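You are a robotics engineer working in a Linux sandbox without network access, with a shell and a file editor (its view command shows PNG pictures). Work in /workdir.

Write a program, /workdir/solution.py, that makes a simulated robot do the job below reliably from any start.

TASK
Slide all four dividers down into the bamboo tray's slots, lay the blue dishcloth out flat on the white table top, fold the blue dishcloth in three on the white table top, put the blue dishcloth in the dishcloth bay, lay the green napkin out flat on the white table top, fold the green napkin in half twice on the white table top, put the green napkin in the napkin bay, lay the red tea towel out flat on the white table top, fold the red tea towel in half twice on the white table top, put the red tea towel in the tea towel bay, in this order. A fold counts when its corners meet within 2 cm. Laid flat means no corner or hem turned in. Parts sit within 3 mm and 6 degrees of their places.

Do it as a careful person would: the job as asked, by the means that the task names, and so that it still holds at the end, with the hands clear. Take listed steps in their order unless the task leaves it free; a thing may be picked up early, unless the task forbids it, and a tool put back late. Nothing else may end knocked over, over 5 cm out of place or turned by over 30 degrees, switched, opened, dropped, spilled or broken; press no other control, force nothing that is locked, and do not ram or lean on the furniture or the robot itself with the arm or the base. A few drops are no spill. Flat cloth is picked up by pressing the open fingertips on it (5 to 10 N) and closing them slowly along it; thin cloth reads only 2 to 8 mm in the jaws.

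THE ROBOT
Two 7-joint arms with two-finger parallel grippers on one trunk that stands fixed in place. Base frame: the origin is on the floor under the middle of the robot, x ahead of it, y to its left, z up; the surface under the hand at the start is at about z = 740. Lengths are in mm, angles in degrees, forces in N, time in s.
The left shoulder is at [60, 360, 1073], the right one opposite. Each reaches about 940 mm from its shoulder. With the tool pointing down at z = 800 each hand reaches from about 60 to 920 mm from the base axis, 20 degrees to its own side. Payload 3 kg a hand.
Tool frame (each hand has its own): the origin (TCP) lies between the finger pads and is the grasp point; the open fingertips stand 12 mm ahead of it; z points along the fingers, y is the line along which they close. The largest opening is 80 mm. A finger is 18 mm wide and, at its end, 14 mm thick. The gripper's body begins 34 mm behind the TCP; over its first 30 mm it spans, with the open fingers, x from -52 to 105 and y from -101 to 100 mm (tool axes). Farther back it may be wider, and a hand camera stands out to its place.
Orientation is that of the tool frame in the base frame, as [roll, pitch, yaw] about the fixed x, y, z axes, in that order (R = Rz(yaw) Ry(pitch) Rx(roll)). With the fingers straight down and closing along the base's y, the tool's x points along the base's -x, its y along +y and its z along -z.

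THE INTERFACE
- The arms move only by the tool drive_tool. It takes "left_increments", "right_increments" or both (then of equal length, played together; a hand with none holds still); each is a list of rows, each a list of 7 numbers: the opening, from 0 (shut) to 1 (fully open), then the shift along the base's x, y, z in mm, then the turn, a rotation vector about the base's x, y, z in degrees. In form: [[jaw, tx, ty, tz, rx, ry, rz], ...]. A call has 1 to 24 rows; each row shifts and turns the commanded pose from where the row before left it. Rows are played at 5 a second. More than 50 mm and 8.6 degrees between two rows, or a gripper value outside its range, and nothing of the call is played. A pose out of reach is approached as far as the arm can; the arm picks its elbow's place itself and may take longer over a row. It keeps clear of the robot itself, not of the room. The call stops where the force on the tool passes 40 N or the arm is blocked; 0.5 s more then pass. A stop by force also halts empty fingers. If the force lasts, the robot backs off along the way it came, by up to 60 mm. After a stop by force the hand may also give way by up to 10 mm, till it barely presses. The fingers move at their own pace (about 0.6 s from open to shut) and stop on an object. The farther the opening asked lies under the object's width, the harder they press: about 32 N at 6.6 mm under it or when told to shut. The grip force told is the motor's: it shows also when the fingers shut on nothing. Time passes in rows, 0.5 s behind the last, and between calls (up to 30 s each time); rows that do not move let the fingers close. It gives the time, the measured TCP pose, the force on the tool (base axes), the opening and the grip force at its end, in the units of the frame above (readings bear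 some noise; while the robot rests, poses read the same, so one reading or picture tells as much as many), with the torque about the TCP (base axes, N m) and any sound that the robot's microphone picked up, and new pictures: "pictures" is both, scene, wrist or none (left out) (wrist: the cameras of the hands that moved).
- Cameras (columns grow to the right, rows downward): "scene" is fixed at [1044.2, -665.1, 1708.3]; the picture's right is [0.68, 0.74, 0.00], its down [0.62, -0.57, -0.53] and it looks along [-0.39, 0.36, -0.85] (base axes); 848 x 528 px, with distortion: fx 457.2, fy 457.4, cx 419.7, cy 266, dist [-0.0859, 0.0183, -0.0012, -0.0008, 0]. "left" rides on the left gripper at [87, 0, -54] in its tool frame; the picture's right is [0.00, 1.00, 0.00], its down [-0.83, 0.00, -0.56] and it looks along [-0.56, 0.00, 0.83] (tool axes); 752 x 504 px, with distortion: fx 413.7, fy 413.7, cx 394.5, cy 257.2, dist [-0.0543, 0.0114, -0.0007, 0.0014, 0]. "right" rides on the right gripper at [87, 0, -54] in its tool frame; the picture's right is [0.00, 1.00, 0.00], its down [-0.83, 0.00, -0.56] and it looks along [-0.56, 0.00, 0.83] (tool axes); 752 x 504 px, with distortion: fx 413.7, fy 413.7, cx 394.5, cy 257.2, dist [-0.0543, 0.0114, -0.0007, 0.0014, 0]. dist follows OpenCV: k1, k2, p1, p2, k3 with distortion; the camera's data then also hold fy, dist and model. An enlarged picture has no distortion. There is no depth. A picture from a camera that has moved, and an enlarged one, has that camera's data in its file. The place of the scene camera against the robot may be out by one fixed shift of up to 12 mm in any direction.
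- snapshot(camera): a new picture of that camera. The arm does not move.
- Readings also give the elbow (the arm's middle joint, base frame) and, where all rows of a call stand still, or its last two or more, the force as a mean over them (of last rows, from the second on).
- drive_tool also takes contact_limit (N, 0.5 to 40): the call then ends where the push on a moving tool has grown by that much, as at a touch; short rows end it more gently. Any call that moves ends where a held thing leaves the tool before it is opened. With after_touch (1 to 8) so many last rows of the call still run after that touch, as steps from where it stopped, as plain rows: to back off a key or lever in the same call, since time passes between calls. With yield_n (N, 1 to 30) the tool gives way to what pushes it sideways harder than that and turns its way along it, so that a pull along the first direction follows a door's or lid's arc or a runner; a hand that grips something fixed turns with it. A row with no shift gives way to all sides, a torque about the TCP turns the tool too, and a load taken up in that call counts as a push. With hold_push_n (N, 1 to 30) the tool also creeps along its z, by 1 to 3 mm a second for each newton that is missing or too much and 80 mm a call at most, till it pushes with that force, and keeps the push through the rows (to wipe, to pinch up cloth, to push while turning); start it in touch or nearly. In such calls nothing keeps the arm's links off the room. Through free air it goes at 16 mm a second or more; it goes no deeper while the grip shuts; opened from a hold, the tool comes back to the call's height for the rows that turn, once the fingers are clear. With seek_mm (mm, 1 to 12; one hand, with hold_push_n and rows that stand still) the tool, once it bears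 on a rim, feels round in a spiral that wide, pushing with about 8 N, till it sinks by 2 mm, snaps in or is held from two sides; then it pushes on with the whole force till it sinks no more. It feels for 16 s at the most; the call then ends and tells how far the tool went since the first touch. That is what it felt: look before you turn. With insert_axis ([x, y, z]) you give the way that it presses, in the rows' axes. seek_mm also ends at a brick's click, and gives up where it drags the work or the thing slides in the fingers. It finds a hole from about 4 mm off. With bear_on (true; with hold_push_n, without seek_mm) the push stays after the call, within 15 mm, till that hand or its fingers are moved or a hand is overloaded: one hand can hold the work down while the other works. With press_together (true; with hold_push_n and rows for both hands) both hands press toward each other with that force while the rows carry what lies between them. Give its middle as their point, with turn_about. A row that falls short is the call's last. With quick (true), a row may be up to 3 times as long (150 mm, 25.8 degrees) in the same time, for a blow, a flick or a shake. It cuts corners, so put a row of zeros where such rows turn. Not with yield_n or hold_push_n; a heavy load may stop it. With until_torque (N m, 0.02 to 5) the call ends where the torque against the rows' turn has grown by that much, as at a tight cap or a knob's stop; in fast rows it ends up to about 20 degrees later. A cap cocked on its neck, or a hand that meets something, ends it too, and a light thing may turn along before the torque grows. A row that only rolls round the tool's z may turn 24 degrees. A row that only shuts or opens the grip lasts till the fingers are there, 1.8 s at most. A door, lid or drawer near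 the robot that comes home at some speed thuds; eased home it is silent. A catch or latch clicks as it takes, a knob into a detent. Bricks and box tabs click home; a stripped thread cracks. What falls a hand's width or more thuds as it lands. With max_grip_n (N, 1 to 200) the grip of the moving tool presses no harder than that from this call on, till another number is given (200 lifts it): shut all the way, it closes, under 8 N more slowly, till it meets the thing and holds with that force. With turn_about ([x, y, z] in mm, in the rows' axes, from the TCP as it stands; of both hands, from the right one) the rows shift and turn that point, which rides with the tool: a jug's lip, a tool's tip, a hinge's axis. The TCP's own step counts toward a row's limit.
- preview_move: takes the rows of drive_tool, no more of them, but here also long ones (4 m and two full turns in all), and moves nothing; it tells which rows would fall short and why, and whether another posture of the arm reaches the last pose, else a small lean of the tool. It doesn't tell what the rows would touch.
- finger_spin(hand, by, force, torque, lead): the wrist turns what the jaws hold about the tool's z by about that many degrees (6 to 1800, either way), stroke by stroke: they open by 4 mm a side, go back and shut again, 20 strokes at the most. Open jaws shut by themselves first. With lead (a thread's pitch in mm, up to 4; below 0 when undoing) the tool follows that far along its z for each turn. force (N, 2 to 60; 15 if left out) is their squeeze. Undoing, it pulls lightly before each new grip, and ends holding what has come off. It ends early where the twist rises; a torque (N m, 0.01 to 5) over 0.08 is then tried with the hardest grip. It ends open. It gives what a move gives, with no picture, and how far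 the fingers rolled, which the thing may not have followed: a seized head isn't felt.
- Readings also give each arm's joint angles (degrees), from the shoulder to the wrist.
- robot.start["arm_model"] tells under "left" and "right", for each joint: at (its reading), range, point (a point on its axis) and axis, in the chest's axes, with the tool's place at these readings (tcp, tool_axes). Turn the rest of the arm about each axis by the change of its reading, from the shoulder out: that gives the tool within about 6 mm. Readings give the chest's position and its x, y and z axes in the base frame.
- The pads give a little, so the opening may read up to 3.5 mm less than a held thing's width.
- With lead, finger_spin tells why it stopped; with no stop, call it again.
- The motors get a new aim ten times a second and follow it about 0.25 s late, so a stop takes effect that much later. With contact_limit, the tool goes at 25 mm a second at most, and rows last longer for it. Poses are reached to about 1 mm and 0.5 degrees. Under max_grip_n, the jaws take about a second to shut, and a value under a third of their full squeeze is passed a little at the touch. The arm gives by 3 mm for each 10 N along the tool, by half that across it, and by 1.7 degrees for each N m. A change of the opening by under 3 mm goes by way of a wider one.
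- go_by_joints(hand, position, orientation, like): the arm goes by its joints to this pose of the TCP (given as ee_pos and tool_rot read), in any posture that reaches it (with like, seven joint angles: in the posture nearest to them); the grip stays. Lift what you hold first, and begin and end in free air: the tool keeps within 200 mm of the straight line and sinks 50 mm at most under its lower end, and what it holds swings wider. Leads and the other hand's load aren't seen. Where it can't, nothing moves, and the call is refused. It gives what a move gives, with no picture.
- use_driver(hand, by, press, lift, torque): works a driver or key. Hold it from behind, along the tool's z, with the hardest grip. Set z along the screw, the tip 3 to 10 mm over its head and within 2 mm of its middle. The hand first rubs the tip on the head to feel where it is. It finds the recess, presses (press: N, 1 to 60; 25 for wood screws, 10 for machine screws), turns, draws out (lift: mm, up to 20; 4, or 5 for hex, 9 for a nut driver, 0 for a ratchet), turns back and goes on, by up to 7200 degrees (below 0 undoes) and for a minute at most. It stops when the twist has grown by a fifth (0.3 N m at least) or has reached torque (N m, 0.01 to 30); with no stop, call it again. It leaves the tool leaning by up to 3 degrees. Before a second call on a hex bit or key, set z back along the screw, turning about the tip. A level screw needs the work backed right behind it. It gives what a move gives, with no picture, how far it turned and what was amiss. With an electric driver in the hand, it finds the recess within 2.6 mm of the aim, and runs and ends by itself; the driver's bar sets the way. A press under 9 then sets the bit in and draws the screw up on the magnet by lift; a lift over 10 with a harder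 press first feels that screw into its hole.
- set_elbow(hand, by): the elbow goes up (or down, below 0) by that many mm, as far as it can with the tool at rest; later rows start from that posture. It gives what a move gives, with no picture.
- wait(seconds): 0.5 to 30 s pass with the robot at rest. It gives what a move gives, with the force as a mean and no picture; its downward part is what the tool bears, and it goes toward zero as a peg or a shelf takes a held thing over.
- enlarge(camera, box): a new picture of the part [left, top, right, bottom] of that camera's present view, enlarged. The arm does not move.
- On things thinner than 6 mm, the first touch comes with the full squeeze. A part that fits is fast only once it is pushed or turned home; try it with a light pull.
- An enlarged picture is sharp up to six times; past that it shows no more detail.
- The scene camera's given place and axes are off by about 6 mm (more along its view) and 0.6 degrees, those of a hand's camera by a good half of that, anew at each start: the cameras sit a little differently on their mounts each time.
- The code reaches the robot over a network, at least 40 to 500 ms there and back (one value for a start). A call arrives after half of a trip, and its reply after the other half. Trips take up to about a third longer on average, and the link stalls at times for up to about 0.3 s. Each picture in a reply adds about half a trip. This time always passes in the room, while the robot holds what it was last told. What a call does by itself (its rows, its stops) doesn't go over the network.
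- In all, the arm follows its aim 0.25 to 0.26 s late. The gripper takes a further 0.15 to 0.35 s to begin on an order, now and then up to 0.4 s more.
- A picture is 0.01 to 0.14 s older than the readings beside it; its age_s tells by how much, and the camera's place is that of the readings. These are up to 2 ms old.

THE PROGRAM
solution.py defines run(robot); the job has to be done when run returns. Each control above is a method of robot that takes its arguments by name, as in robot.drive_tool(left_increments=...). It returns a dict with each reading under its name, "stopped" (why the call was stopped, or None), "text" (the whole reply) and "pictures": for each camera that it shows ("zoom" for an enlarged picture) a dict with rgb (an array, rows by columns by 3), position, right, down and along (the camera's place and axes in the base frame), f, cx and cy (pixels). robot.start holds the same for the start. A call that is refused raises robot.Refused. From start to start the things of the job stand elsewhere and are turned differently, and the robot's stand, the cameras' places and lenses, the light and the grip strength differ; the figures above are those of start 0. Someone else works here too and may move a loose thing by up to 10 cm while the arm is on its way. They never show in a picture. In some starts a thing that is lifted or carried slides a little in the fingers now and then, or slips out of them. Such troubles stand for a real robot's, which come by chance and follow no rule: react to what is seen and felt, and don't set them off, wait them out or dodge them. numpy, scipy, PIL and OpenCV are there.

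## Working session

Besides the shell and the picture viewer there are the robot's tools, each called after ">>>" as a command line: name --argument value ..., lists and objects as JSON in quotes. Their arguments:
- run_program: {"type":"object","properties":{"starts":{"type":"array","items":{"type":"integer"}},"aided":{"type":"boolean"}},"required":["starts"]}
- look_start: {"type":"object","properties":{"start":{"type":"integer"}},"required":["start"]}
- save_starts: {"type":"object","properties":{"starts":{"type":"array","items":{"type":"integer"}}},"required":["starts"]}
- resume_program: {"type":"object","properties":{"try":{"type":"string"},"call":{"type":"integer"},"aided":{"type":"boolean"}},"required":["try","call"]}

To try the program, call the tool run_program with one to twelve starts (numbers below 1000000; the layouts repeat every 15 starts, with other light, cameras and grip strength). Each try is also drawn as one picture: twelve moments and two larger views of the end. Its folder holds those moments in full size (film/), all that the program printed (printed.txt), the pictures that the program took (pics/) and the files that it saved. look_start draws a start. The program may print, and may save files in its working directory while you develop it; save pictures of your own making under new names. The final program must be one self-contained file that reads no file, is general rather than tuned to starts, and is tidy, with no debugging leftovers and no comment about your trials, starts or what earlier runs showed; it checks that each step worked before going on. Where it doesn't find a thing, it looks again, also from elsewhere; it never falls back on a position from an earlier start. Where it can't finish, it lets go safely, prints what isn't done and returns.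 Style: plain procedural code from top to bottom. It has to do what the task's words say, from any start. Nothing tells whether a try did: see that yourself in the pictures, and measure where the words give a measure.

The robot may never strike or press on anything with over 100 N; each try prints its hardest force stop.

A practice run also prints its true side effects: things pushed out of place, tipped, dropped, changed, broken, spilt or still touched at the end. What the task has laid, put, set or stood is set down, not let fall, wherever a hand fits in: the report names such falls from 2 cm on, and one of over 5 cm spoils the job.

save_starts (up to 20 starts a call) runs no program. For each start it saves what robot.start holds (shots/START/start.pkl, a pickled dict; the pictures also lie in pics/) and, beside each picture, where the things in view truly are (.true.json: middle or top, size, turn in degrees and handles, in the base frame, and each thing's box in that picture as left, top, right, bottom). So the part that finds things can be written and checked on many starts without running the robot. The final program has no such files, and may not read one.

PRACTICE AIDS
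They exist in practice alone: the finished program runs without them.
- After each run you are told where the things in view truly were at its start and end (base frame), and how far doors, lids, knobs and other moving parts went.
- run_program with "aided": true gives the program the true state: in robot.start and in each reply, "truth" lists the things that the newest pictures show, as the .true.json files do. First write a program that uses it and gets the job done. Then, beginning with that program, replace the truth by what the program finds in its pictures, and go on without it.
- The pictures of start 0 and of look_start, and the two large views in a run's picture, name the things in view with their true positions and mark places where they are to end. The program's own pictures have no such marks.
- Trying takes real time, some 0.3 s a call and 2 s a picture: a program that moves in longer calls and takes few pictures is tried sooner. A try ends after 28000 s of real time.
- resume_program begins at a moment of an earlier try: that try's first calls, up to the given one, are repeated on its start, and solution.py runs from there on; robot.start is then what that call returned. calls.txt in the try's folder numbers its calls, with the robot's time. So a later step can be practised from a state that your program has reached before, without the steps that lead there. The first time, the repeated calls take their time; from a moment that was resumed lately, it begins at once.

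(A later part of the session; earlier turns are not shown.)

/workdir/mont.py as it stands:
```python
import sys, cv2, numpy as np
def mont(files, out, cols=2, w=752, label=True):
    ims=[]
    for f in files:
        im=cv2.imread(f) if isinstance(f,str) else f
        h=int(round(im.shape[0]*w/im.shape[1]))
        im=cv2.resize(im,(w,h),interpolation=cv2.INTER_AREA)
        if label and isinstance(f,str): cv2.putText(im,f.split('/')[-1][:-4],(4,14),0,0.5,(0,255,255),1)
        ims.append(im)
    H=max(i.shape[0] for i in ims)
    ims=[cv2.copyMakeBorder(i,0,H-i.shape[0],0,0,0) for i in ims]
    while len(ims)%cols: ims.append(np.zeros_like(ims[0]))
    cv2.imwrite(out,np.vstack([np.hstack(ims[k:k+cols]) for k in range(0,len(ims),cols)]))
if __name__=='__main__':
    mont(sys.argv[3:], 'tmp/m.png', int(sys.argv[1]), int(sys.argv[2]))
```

View /workdir/tmp/m.png

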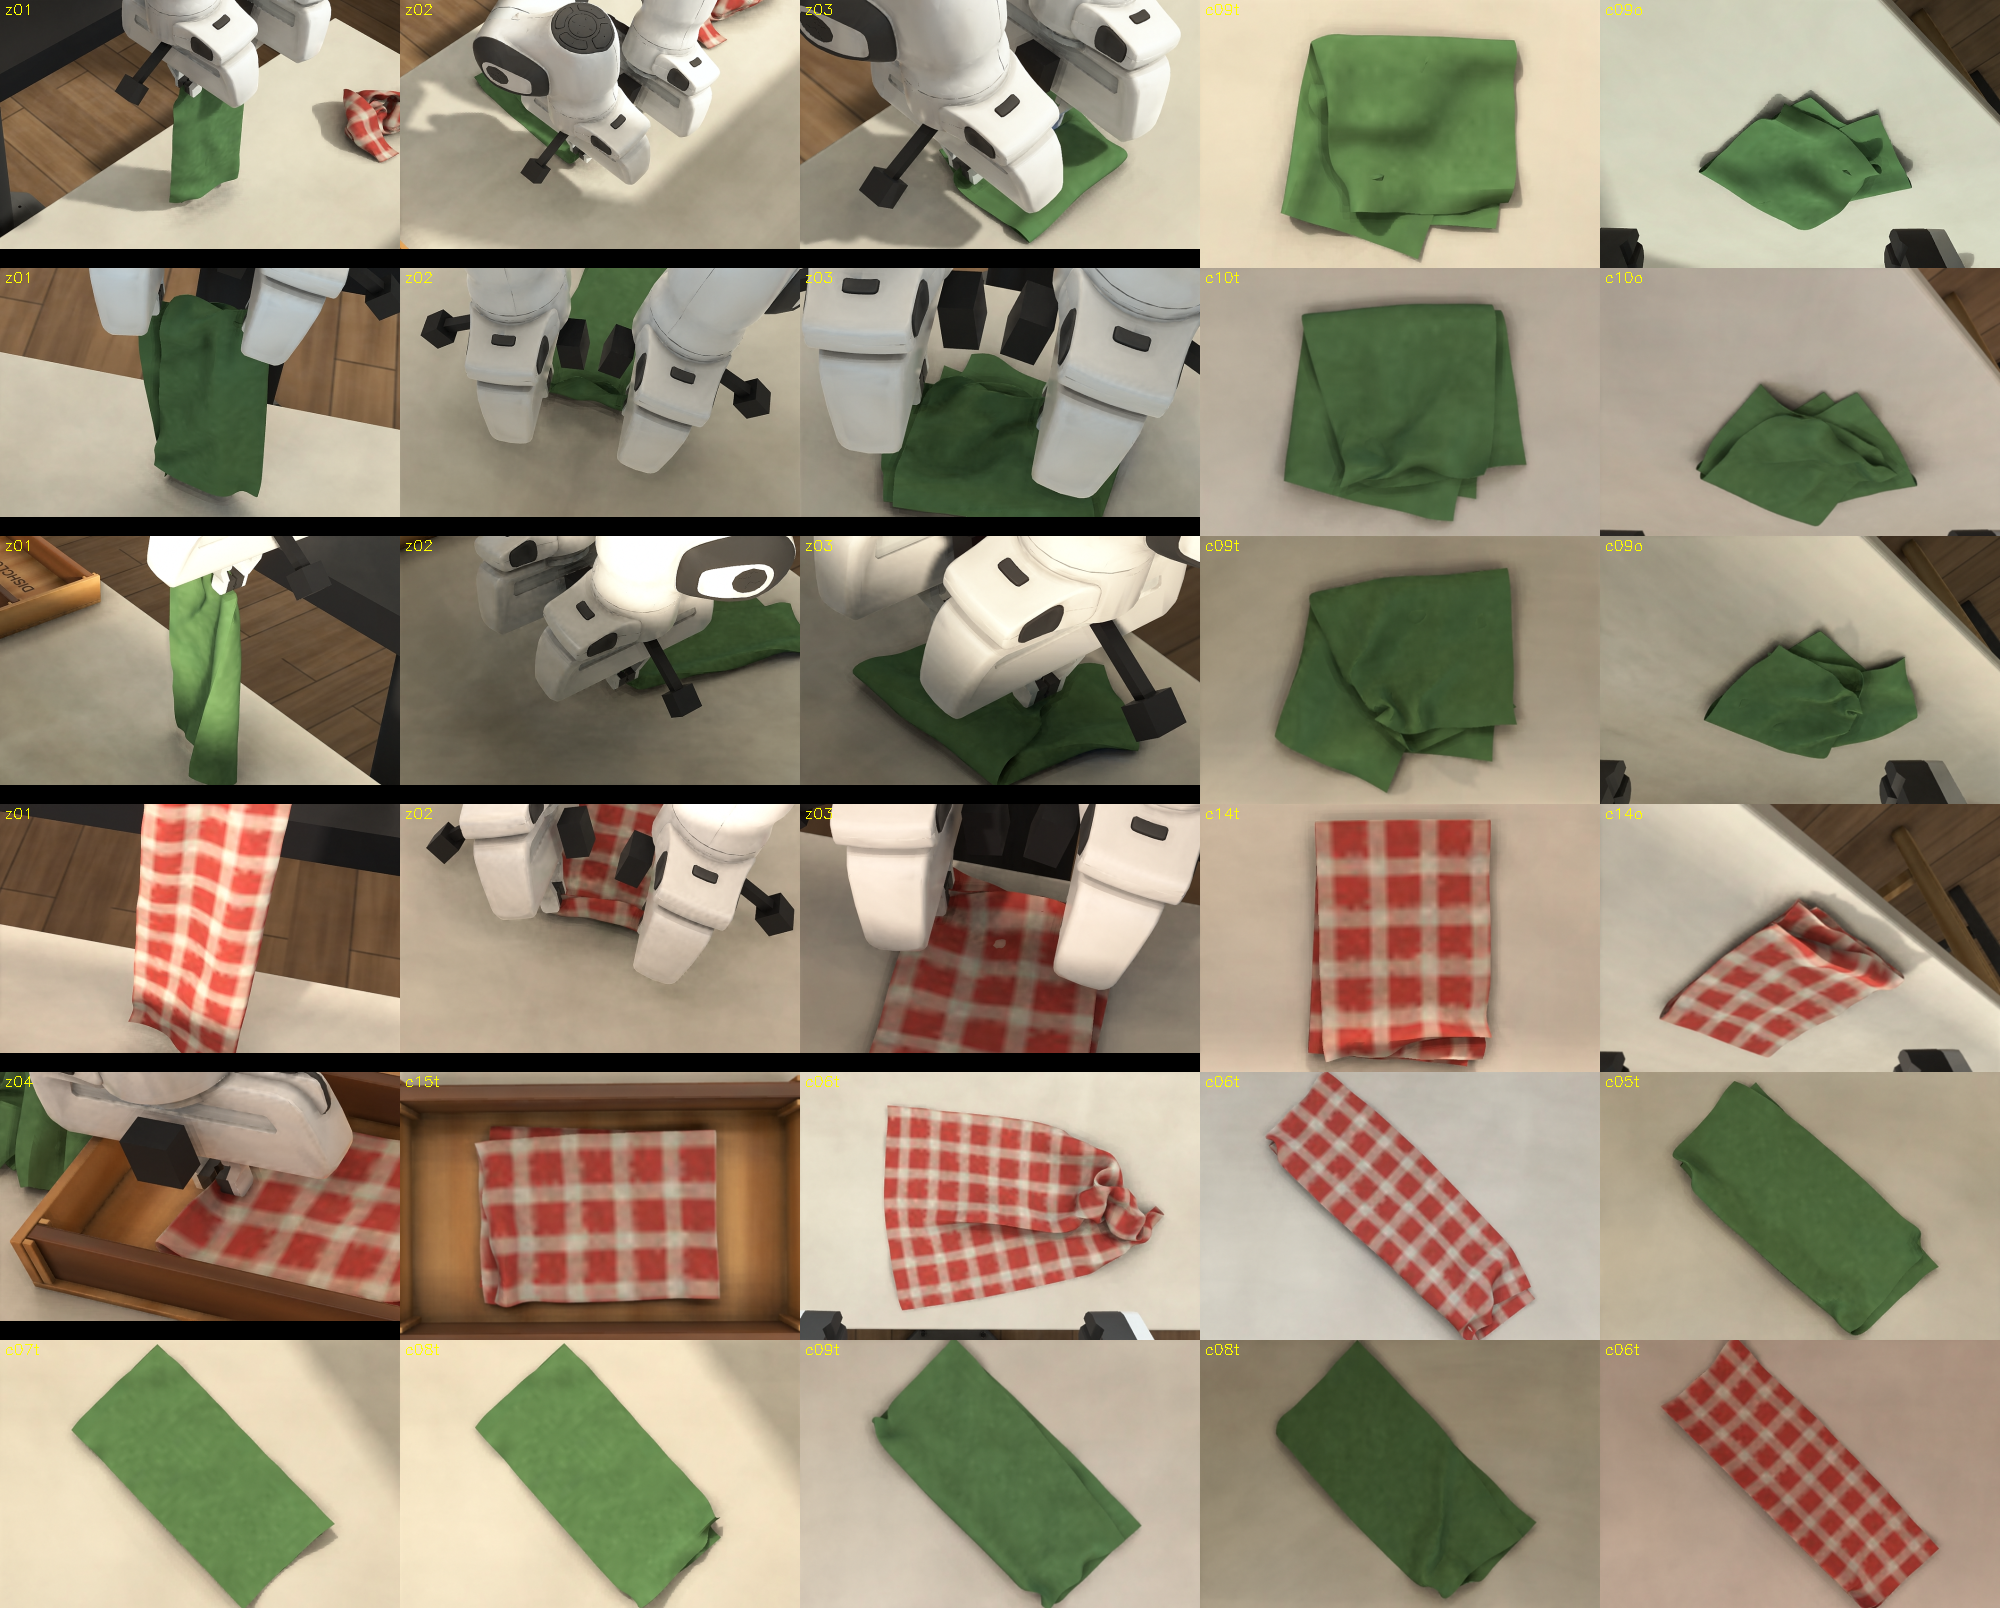

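```bash
cd /workdir && R=runs/036_start; python3 mont.py 3 660 ${R}151/c06t.png ${R}152/c05t.png ${R}150/c09t.png ${R}154/c08t.png ${R}145/c13t.png ${R}145/f15.png; grep -hE "pinch|across|down" ${R}151/notes.txt | sed -n '/4[6-9][0-9]\]/p' | cut -c1-220; for k in 152 150 154 145 147 144 149; do echo $k; grep -B4 "flat > " ${R}$k/notes.txt | grep -E "pinch|across|down|> flat" | cut -c1-220; done
```

```text
[201 484] pinch {'left': [42, 754.0, 5.3], 'right': [42, 754.0, 4.7]}
[202 485] across [1.8, 2.3] [ 1.5 -1.   0. ] [2.  2.8 0. ] [[0.3, -1.0, 0.1], [-0.3, 0.1, -0.6]]
[204 493] down [[1.8, [-1.5, 0.2, 0.2]], [2.7, [-0.2, 1.0, 2.3]]] 
152
[127 293] shot 4 crumpled > flat area 61720 at [619.1 -22.4] [249.8 247.5 253.1 244.1] [5.2 7.9]
[131 302] pinch {'left': [42, 753.7, 1.8], 'right': [42, 753.6, 1.5]}
[132 303] across [1.8, 1.5] [ 0.8 -0.4  0. ] [ 0.9 -0.3  0. ] [[-0.4, -0.5, -0.4], [0.1, 0.9, -0.4]]
[134 312] down [[1.8, [-1.8, -1.1, 0.7]], [1.5, [1.5, 1.6, 0.3]]] 
150
[242 603] shot 8 crumpled > flat area 63082 at [618.9 -52.8] [251.9 247.  253.2 251.8] [3.5 1.4]
[246 618] pinch {'left': [42, 753.5, 1.6], 'right': [42, 753.7, 5.4]}
[247 619] across [1.6, 2.0] [3.  2.9 0. ] [0.7 0.8 0. ] [[0.5, 0.5, -0.4], [0.0, 0.7, 1.1]]
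[249 627] down [[1.6, [0.9, 0.0, 0.1]], [2.0, [-0.8, 1.5, 2.0]]] 
154
[201 429] shot 7 crumpled > flat area 62293 at [617.8  39.5] [249.7 251.7 253.4 242.8] [3.7 1.7]
[205 440] pinch {'left': [42, 753.6, 2.0], 'right': [42, 753.7, 1.3]}
[206 441] across [2.0, 1.3] [-0.6  0.7  0. ] [4.7 0.4 0. ] [[-0.2, -0.6, 0.2], [-0.9, 1.1, -0.1]]
[208 448] down [[1.9, [0.4, -0.4, -0.3]], [1.3, [-1.1, 0.0, 1.8]]] 
145
[239 542] shot 12 crumpled > flat area 96681 at [655.8  50.2] [365.5 262.8 374.1 260. ] [5.4 3.4]
[243 556] pinch {'left': [42, 756.1, 2.4], 'right': [42, 754.0, 4.8]}
[244 558] across [2.4, 2.5] [4.5 2.6 0. ] [3.7 1.9 0. ] [[-0.1, -0.5, 1.1], [-0.2, -0.2, 0.1]]
[246 565] down [[2.4, [0.8, 0.7, 0.7]], [2.7, [-0.3, -0.2, 2.3]]] 
147
[201 468] shot 5 crumpled > flat area 98516 at [618.  -45.4] [266.4 371.3 263.8 373. ] [3.1 3.8]
[206 483] pinch {'left': [42, 753.8, 1.1], 'right': [42, 754.0, 4.8]}
[207 485] across [0.5, 2.3] [4.3 1.5 0. ] [ 4.2 -0.7  0. ] [[0.3, 0.1, -0.3], [0.3, -0.9, -0.5]]
144
[156 334] shot 6 crumpled > flat area 62895 at [617.2  51. ] [250.7 249.1 254.1 249.2] [3.3 3.9]
[160 350] pinch {'left': [42, 753.8, 1.9], 'right': [42, 753.5, 4.1]}
[161 351] across [1.9, 2.4] [ 3.  -1.2  0. ] [0.7 2.2 0. ] [[0.6, -0.6, 0.5], [0.3, 0.0, -0.2]]
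[163 358] down [[1.9, [-0.2, -0.1, -0.7]], [2.4, [0.7, -0.5, 1.9]]] 
149
[167 385] shot 5 crumpled > flat area 97480 at [617.2  50.4] [266.  367.6 261.2 371.5] [4.6 4.4]
[171 400] pinch {'left': [42, 754.0, 2.6], 'right': [42, 753.8, 3.1]}
[172 402] across [2.6, 2.2] [1.4 1.3 0. ] [1.6 6.5 0. ] [[0.2, -0.4, -1.2], [0.0, 0.5, 0.5]]
[174 410] down [[2.6, [-0.2, 0.1, -0.1]], [2.2, [1.3, -0.6, 1.1]]] 
```

View /workdir/tmp/m.png

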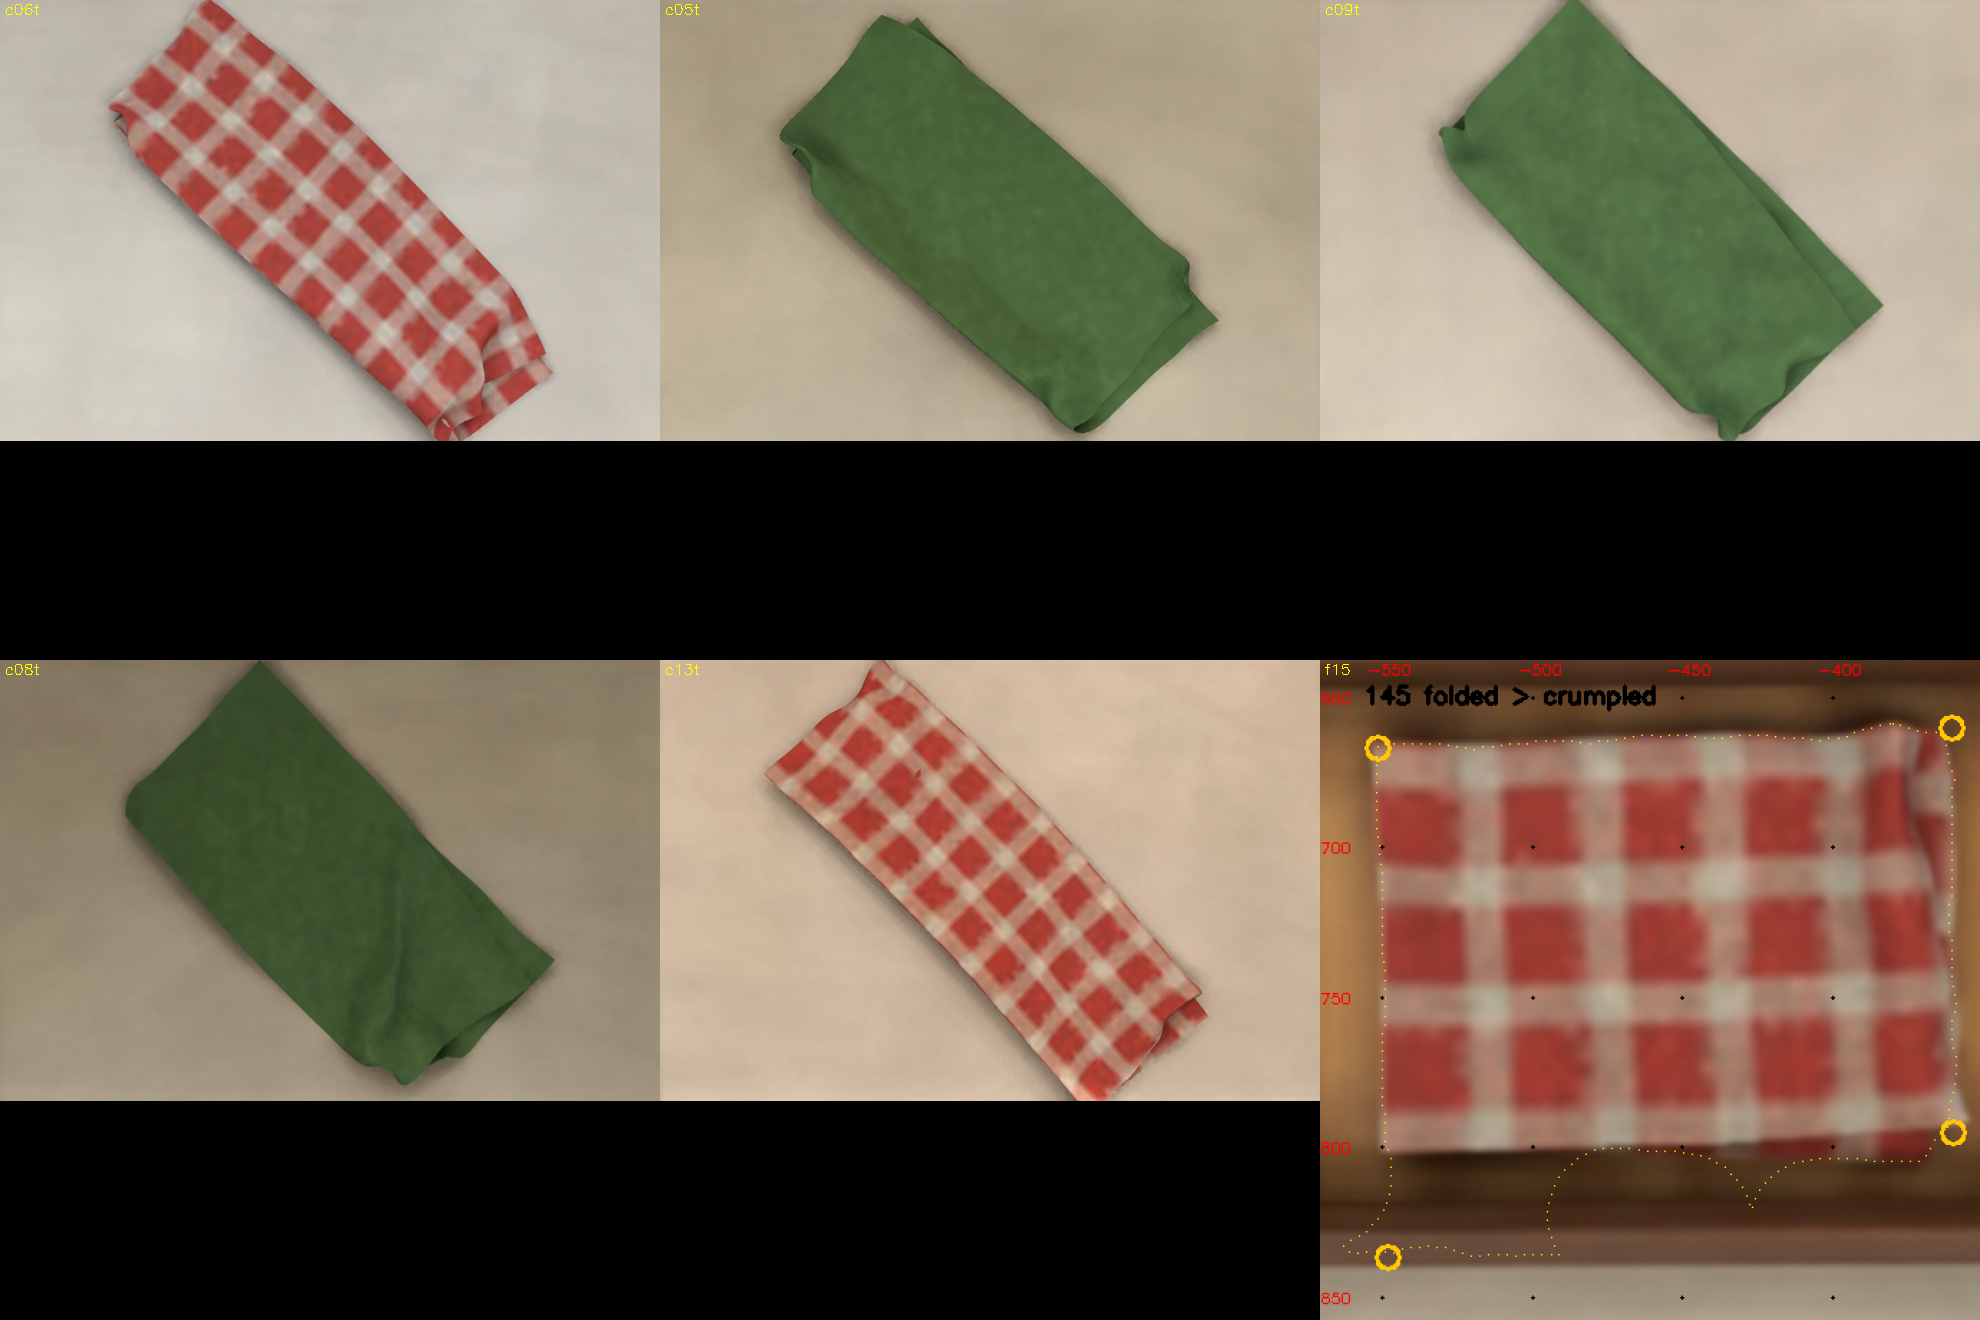

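```bash
cd /workdir; ls; wc -l src/*.py; cat src/h_folding.py
```

```text
__pycache__
build.py
crop.py
dev.py
ed.py
exp.py
exp10.py
exp11.py
exp2.py
exp3.py
exp4.py
exp5.py
exp6.py
exp7.py
exp8.py
exp9.py
fake.py
fake2.py
fake3.py
fake4.py
final.py
head.py
last.sh
lib0.py
mont.py
old
old_f_handling.txt
pics
pics.py
res1.py
res2.py
res3.py
res4.py
res5.py
res6.py
res7.py
res8.py
rounds.py
rs.py
runs
shots
show.sh
solution.py
src
start0
t1.py
t2.py
t3.py
t4.py
t5.py
t6.py
ti.sh
tmp
  187 src/a_motion.py
  118 src/b_camera.py
  240 src/c_wood.py
  386 src/d_dividers.py
  138 src/e_outline.py
  199 src/f_handling.py
  325 src/g_flatten.py
  249 src/h_folding.py
   35 src/i_run.py
 1877 total


# ---------------------------------------------------------------- folding a cloth and putting it in its bay

FARTHEST_BAY = 735.0
PUSH_GAP = 40.0
BITE = 32.0


def bay_place(name, inward=TRAY_WIDTH / 2, z=TABLE):
    """A point on the middle line of the cloth's bay, this far in from the outside of the tray's left wall."""
    return placed(state["tray"], [BAYS[name][0] * state["way round"], TRAY_WIDTH / 2 - inward, z - TABLE])


def grip_across(corners, share):
    """The poses for pinching a cloth at its left and right side, this share of the way along it; None if out of reach."""
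    right, left = corners[0] + share * (corners[1] - corners[0]), corners[3] + share * (corners[2] - corners[3])
    axis = axis_from(right, left)
    spots = {"left": at(left - 11 * heading(axis), TABLE), "right": at(right + 11 * heading(axis), TABLE)}
    leans = hem_leans(axis, np.linalg.norm(spots["left"] - spots["right"]))
    poses = {hand: (spot, leaning(hand, spot, *leans[hand], most=36)) for hand, spot in spots.items()}
    return poses if -15 < axis < 195 and all(R is not None for _, R in poses.values()) else None


def first_fold_grip(name, outline):
    """The poses for pinching a flat cloth to fold it along its long sides; None where it lies badly for that."""
    corners, (short, long) = quadrangle_of(outline), CLOTHS[name]["sides"]
    if CLOTHS[name]["thirds"]:
        return grip_across(corners, 2 / 3) if abs(axis_from(*corners[[0, 3]]) - 90) < 25 else None
    turned = [np.roll(corners, k, 0) for k in (0, 1, -1)]
    grips = [grip_across(c, 1 / 2 + 5 / short) for c in turned if side_lengths(c)[3] > long - 30]
    return next((grip for grip in grips if grip), None)


def take_across(poses, gap, force):
    """Pinch with both hands and try the hold. Gives the span, the middle and the axis of the line between them, or None."""
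    if not poses:
        return None
    if pinch(poses, dict.fromkeys(HANDS, gap), force):
        left, right = (at(position(hand) - over([0, 0], orientation(hand)), TABLE) for hand in HANDS)
        rise(HANDS, 10)
        note("across", [opening(h) for h in HANDS], left - poses["left"][0], right - poses["right"][0], [state["reply"][h + "_force"] for h in HANDS])
        return np.linalg.norm(left - right) + 1, (left + right) / 2, axis_from(right, left)
    go(both(*[way(hand, jaw=gap, rows=5) for hand in HANDS]), hold_push_n=5)
    rise(HANDS)
    return None


def fold_in_three(name, outline, gap):
    """Carry the line two thirds of the way in over to the near hem, so that the cloth lies in three layers."""
    line = take_across(first_fold_grip(name, outline), gap, 8)
    if line:
        span, middle, axis = line
        third = CLOTHS[name]["sides"][0] / 3
        radius = third - gap / 2
        arc = ((15 - third, 18), (-0.4 * radius, 0.7 * radius), (0.3 * radius, 0.75 * radius), (0.75 * radius, 0.5 * radius), (radius - 3, 13))
        lay_crease(gap, axis + 90, *[hold(span, middle + (third + s) * heading(axis + 90), height, axis, speed=80) for s, height in arc])
    state["facing"] = 90
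    return middle_of(outline)


def lay_crease(gap, outward, *ways):
    """Carry the pinched crease along the waypoints and undo the pinch; a cloth that doesn't get there is just set down."""
    if both_hold():
        go(*ways)
        note("down", [(opening(h), state["reply"][h + "_force"]) for h in HANDS], (state["reply"]["stopped"] or "")[:60])
        watch("down", 70)
    if both_hold() and all(np.linalg.norm(position(hand) - ways[-1][hand][0]) < 25 for hand in HANDS):
        release(HANDS, outward, gap)
    else:
        set_down_cloth()


def fold_once(name, outline, gap):
    """Lift the cloth by its middle line till both halves hang, and draw them down on the table, crease first.

    The strip is laid aslant, so that both hands fit at its middle."""
    short, place, back = CLOTHS[name]["sides"][0], work_place(665, 20), heading(-45)
    line = take_across(first_fold_grip(name, outline), gap, 8)
    if line:
        span, middle, axis = line
        free, crease = (short - gap) / 2, place - (short / 4 - gap / 2) * back
        start = crease + (free + 45) * back
        go(*swing(span, (middle, free + 25, axis), (start, free + 25, 45), speed=130), hold(span, start, free + 15, 45, rows=4))
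        path = ((free + 20, free - 10), (free / 2 + 32, free / 2 + 5), (40, 25), (0, 7))
        lay_crease(gap, 135, *[hold(span, crease + s * back, height, 45, speed=120) for s, height in path])
    return place


def push_together(poses, inward, force):
    """Pinch a cloth at its rim: the inner finger rests on it, and the outer one pushes the rim up against that."""
    def shifted(distance, **pace):
        return both(*[way(hand, aim(hand)[0] + distance * inward, **pace) for hand in poses])

    if press_on(poses, dict.fromkeys(poses, PUSH_GAP), force):
        go(shifted(0, jaw=PUSH_GAP - 5), shifted(14, jaw=0, rows=7), shifted(16), shifted(16, rows=2), hold_push_n=force)
    note("pushed", {hand: (position(hand)[2], opening(hand)) for hand in poses}, state["reply"]["stopped"])
    return all(map(has_cloth, poses))


def take_end(name, outline, tilt):
    """Pinch both layers at the strip's near end, and see that they peel off the table together.

    The inner fingers rest on the strip while the outer ones, tilted down to the table, push its end up against them.
    Gives the span, the middle and the axis of the pinched line, or None."""
    right, left = (at(corner, TABLE) for corner in seen_along(quadrangle_of(outline), 45)[[0, 3]])
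    axis = axis_from(right, left)
    across, along = heading(axis), heading(axis - 90)
    spots = {"left": left - 4 * across + 12 * along, "right": right + 8 * across + 12 * along}
    leans = hem_leans(axis, np.linalg.norm(spots["left"] - spots["right"]))
    poses = {hand: (spot, turn(across, -tilt) @ tool(*leans[hand], leans[hand][0])) for hand, spot in spots.items()}
    if not push_together(poses, along, state.get("end force", 6)):
        release(HANDS, axis + 90, PUSH_GAP)
        return None
    ends = [at(position(hand) - over([0, 0], orientation(hand)), TABLE) for hand in HANDS]
    span, middle = np.linalg.norm(ends[0] - ends[1]) + 1, (ends[0] + ends[1]) / 2
    go(hold(span, middle + 10 * along, 20, axis, speed=100), hold(span, middle + 52 * along, 55, axis, speed=100), pictures="wrist")
    uncovered = np.array([[right + a * along + b * across for a in range(0, 52, 2)] for b in range(0, 60, 2)])
    view = view_of("right")
    left_behind = colour_test(name)(sample(view["logs"], project(view, uncovered))).mean()
    note("end", tilt, span, [e - spots[h] for e, h in zip(ends, HANDS)], [opening(h) for h in HANDS], "left behind", left_behind)
    watch("peeled", 60)
    if both_hold() and left_behind < 0.15 and not state.get("put back"):
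        return span, middle, axis
    go(hold(span, middle + 10 * along, 20, axis, speed=100), hold(span, middle - 2 * along, 5, axis, speed=100))
    release(HANDS, axis + 90, PUSH_GAP)
    return None


def fold_again(name, outline, tilt):
    """Lift the strip by one end, draw it straight over the table's near edge, and lay the held end back on the other one."""
    edge, long = state["edge"], CLOTHS[name]["sides"][1]
    line = take_end(name, outline, tilt)
    if not line:
        return middle_of(outline)
    span, middle, axis = line
    free, crease = long - BITE, max(edge + 25 + long / 2, 670)
    radius, height, along = free - long / 2, free + 25, heading(axis - 90)
    go(hold(span, middle + 0.4 * free * along, 0.6 * free, axis, speed=150),
       *swing(span, (middle + 0.5 * free * along, height, axis), (work_place(600), height, 90), speed=150))
    watch("hung", 120)
    if both_hold():
        brink = work_place(edge - 45)
        go(hold(span, brink, height, 90, speed=200), hold(span, brink, 0.55 * free, 90, speed=200), hold(span, brink, 0.55 * free, 90, rows=3),
           hold(span, work_place(edge + 0.45 * free), 35, 90, speed=150), hold(span, work_place(crease + radius), 14, 90, speed=130))
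    watch("drawn", 120)
    arc = ((0.5, 0.55 * radius), (0, 0.88 * radius), (-0.5, 0.58 * radius), (-0.88, 22), (-1, 9))
    lay_crease(PUSH_GAP, 180, *[hold(span, work_place(crease + s * radius), h, 90, speed=110) for s, h in arc])
    state["facing"] = 180
    return work_place(crease - long / 4)


def take_crease(edge, inward):
    """Pinch a folded cloth at the middle of its last crease."""
    return push_together({"right": (edge + 12 * heading(inward), tool(inward - 90))}, heading(inward), 3)


def tow(name, inward, trail):
    """Tow the held cloth over the table and the tray's wall into its bay.

    The hand turns as the cloth trails behind it, and swings wide to bring the tail in line with the bay."""
    p, R, _ = aim("right")
    offset, tail = yaw_and_swing("right", R)[0] - inward, at(p, TABLE) + trail * heading(inward)
    end, across = TRAY_WIDTH / 2 + 0.45 * trail + 5, heading(state["tray"][3])
    depths, heights = (-100, -25, 30, 0.6 * end, end - 25, end), (p[2] - TABLE + 16, 90, 90, 63, 38, 24)
    ways, p = [way("right", p + 12 * UP, speed=60)], at(p, TABLE)
    depth = TRAY_WIDTH / 2 - own_axes(state["tray"], p)[1]
    while depth < end - 1:
        wide = np.clip(0.6 * (bay_place(name) - tail) @ across, -45, 45) * np.clip(-depth / 120, 0, 1)
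        p = p + min(23, end - depth) * unit(bay_place(name, depth + 60) + wide * across - p)
        depth, tail = TRAY_WIDTH / 2 - own_axes(state["tray"], p)[1], p + trail * unit(tail - p)
        ways.append(way("right", p + np.interp(depth, depths, heights) * UP, tool(bearing(tail - p) + offset), speed=120))
    go(*ways)
    state["facing"] = yaw_and_swing("right", orientation("right"))[0] - offset
    watch("towed", 70)


def put_in_bay(name, near):
    """Bring the bay within reach, and tow the folded cloth into it."""
    if locate_tray() is not None and bay_place(name)[0] > FARTHEST_BAY + 10:
        slide_tray(state["tray"] - [bay_place(name)[0] - FARTHEST_BAY, 0, 0, 0, 0, 0])
        locate_tray()
    outline, _ = find_cloth(name, near, 380)
    if outline is None:
        return
    corners = seen_along(quadrangle_of(outline), state["facing"])
    edge, tail = at(corners[[0, 3]].mean(0), TABLE), at(corners[[1, 2]].mean(0), TABLE)
    inward, length = bearing(tail - edge) % 360, np.linalg.norm(tail - edge)
    if CLOTHS[name]["thirds"]:
        if pinch({"right": (edge + 20 * heading(inward), tool(inward))}, {"right": 80}, 9):
            tow(name, inward, length - 20)
        let_go(["right"], 50)
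    else:
        if take_crease(edge, inward):
            tow(name, inward, length - 30)
        release(["right"], state["facing"] - 180, PUSH_GAP)


def fits_size(outline, width, length, slack):
    """Whether an outline is a rectangle of this size, closely enough for the corners of its layers to meet."""
    corners = quadrangle_of(outline)
    sides = side_lengths(corners)
    misfits = [sides - [a, b, a, b] for a, b in ((width, length), (length, width))]
    return any(-20 * slack < m.min() and m.max() < 14 * slack for m in misfits) and max(departure(outline, corners)) < 14 * slack


def stage_of(name, outline, slack):
    """How far a cloth has come, as far as its outline tells."""
    short, long = CLOTHS[name]["sides"]
    folded = (short / 3, long) if CLOTHS[name]["thirds"] else (short / 2, long / 2)
    if inside_tray(outline).any():
        in_bay = (np.abs((outline - bay_place(name)) @ axes_of(state["tray"]))[:, :2] < [BAYS[name][1] / 2 + 8, 156]).all()
        return "in its bay" if in_bay and fits_size(outline, *folded, slack + 0.4) else "crumpled"
    if fits_size(outline, *folded, slack):
        return "folded"
    if fits_size(outline, short / 2, long, slack + 0.2):
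        return "folded once"
    return "flat" if is_flat(name, outline) else "crumpled"


def put_away(name):
    """Lay a cloth flat, fold it and put it in its bay. A step that fails is repeated; a spoilt fold is begun anew."""
    stages = ["crumpled", "flat"] + ["folded once"] * (not CLOTHS[name]["thirds"]) + ["folded", "in its bay"]
    stage, near, repeats, setbacks = "crumpled", work_place(700, 250), 0, 0
    while stage != "in its bay" and setbacks < 6:
        if stage == "crumpled":
            outline = lay_out_flat(name, near, setbacks > 0)
        else:
            if stage == "folded":
                put_in_bay(name, near)
                near = bay_place(name)
            elif stage == "folded once":
                near = fold_again(name, outline, state.get("tilts", (2, 4, 0.5))[repeats])
            elif CLOTHS[name]["thirds"]:
                near = fold_in_three(name, outline, CLOTHS[name]["gap"] + 5 * repeats)
            else:
                near = fold_once(name, outline, CLOTHS[name]["gap"] + 5 * repeats)
            outline, _ = find_cloth(name, near, 400)
        if outline is None:
            break
        shown, near = stage_of(name, outline, 1 + 0.12 * setbacks), middle_of(outline)
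        shot("%s > %s" % (stage, shown), outline, marks=quadrangle_of(outline), fold=True)
        if shown == stages[stages.index(stage) + 1]:
            stage, repeats = shown, 0
        elif shown == stage and repeats < 2:
            repeats += 1
        else:
            stage, repeats, setbacks = "crumpled", 0, setbacks + 1
    return stage
```

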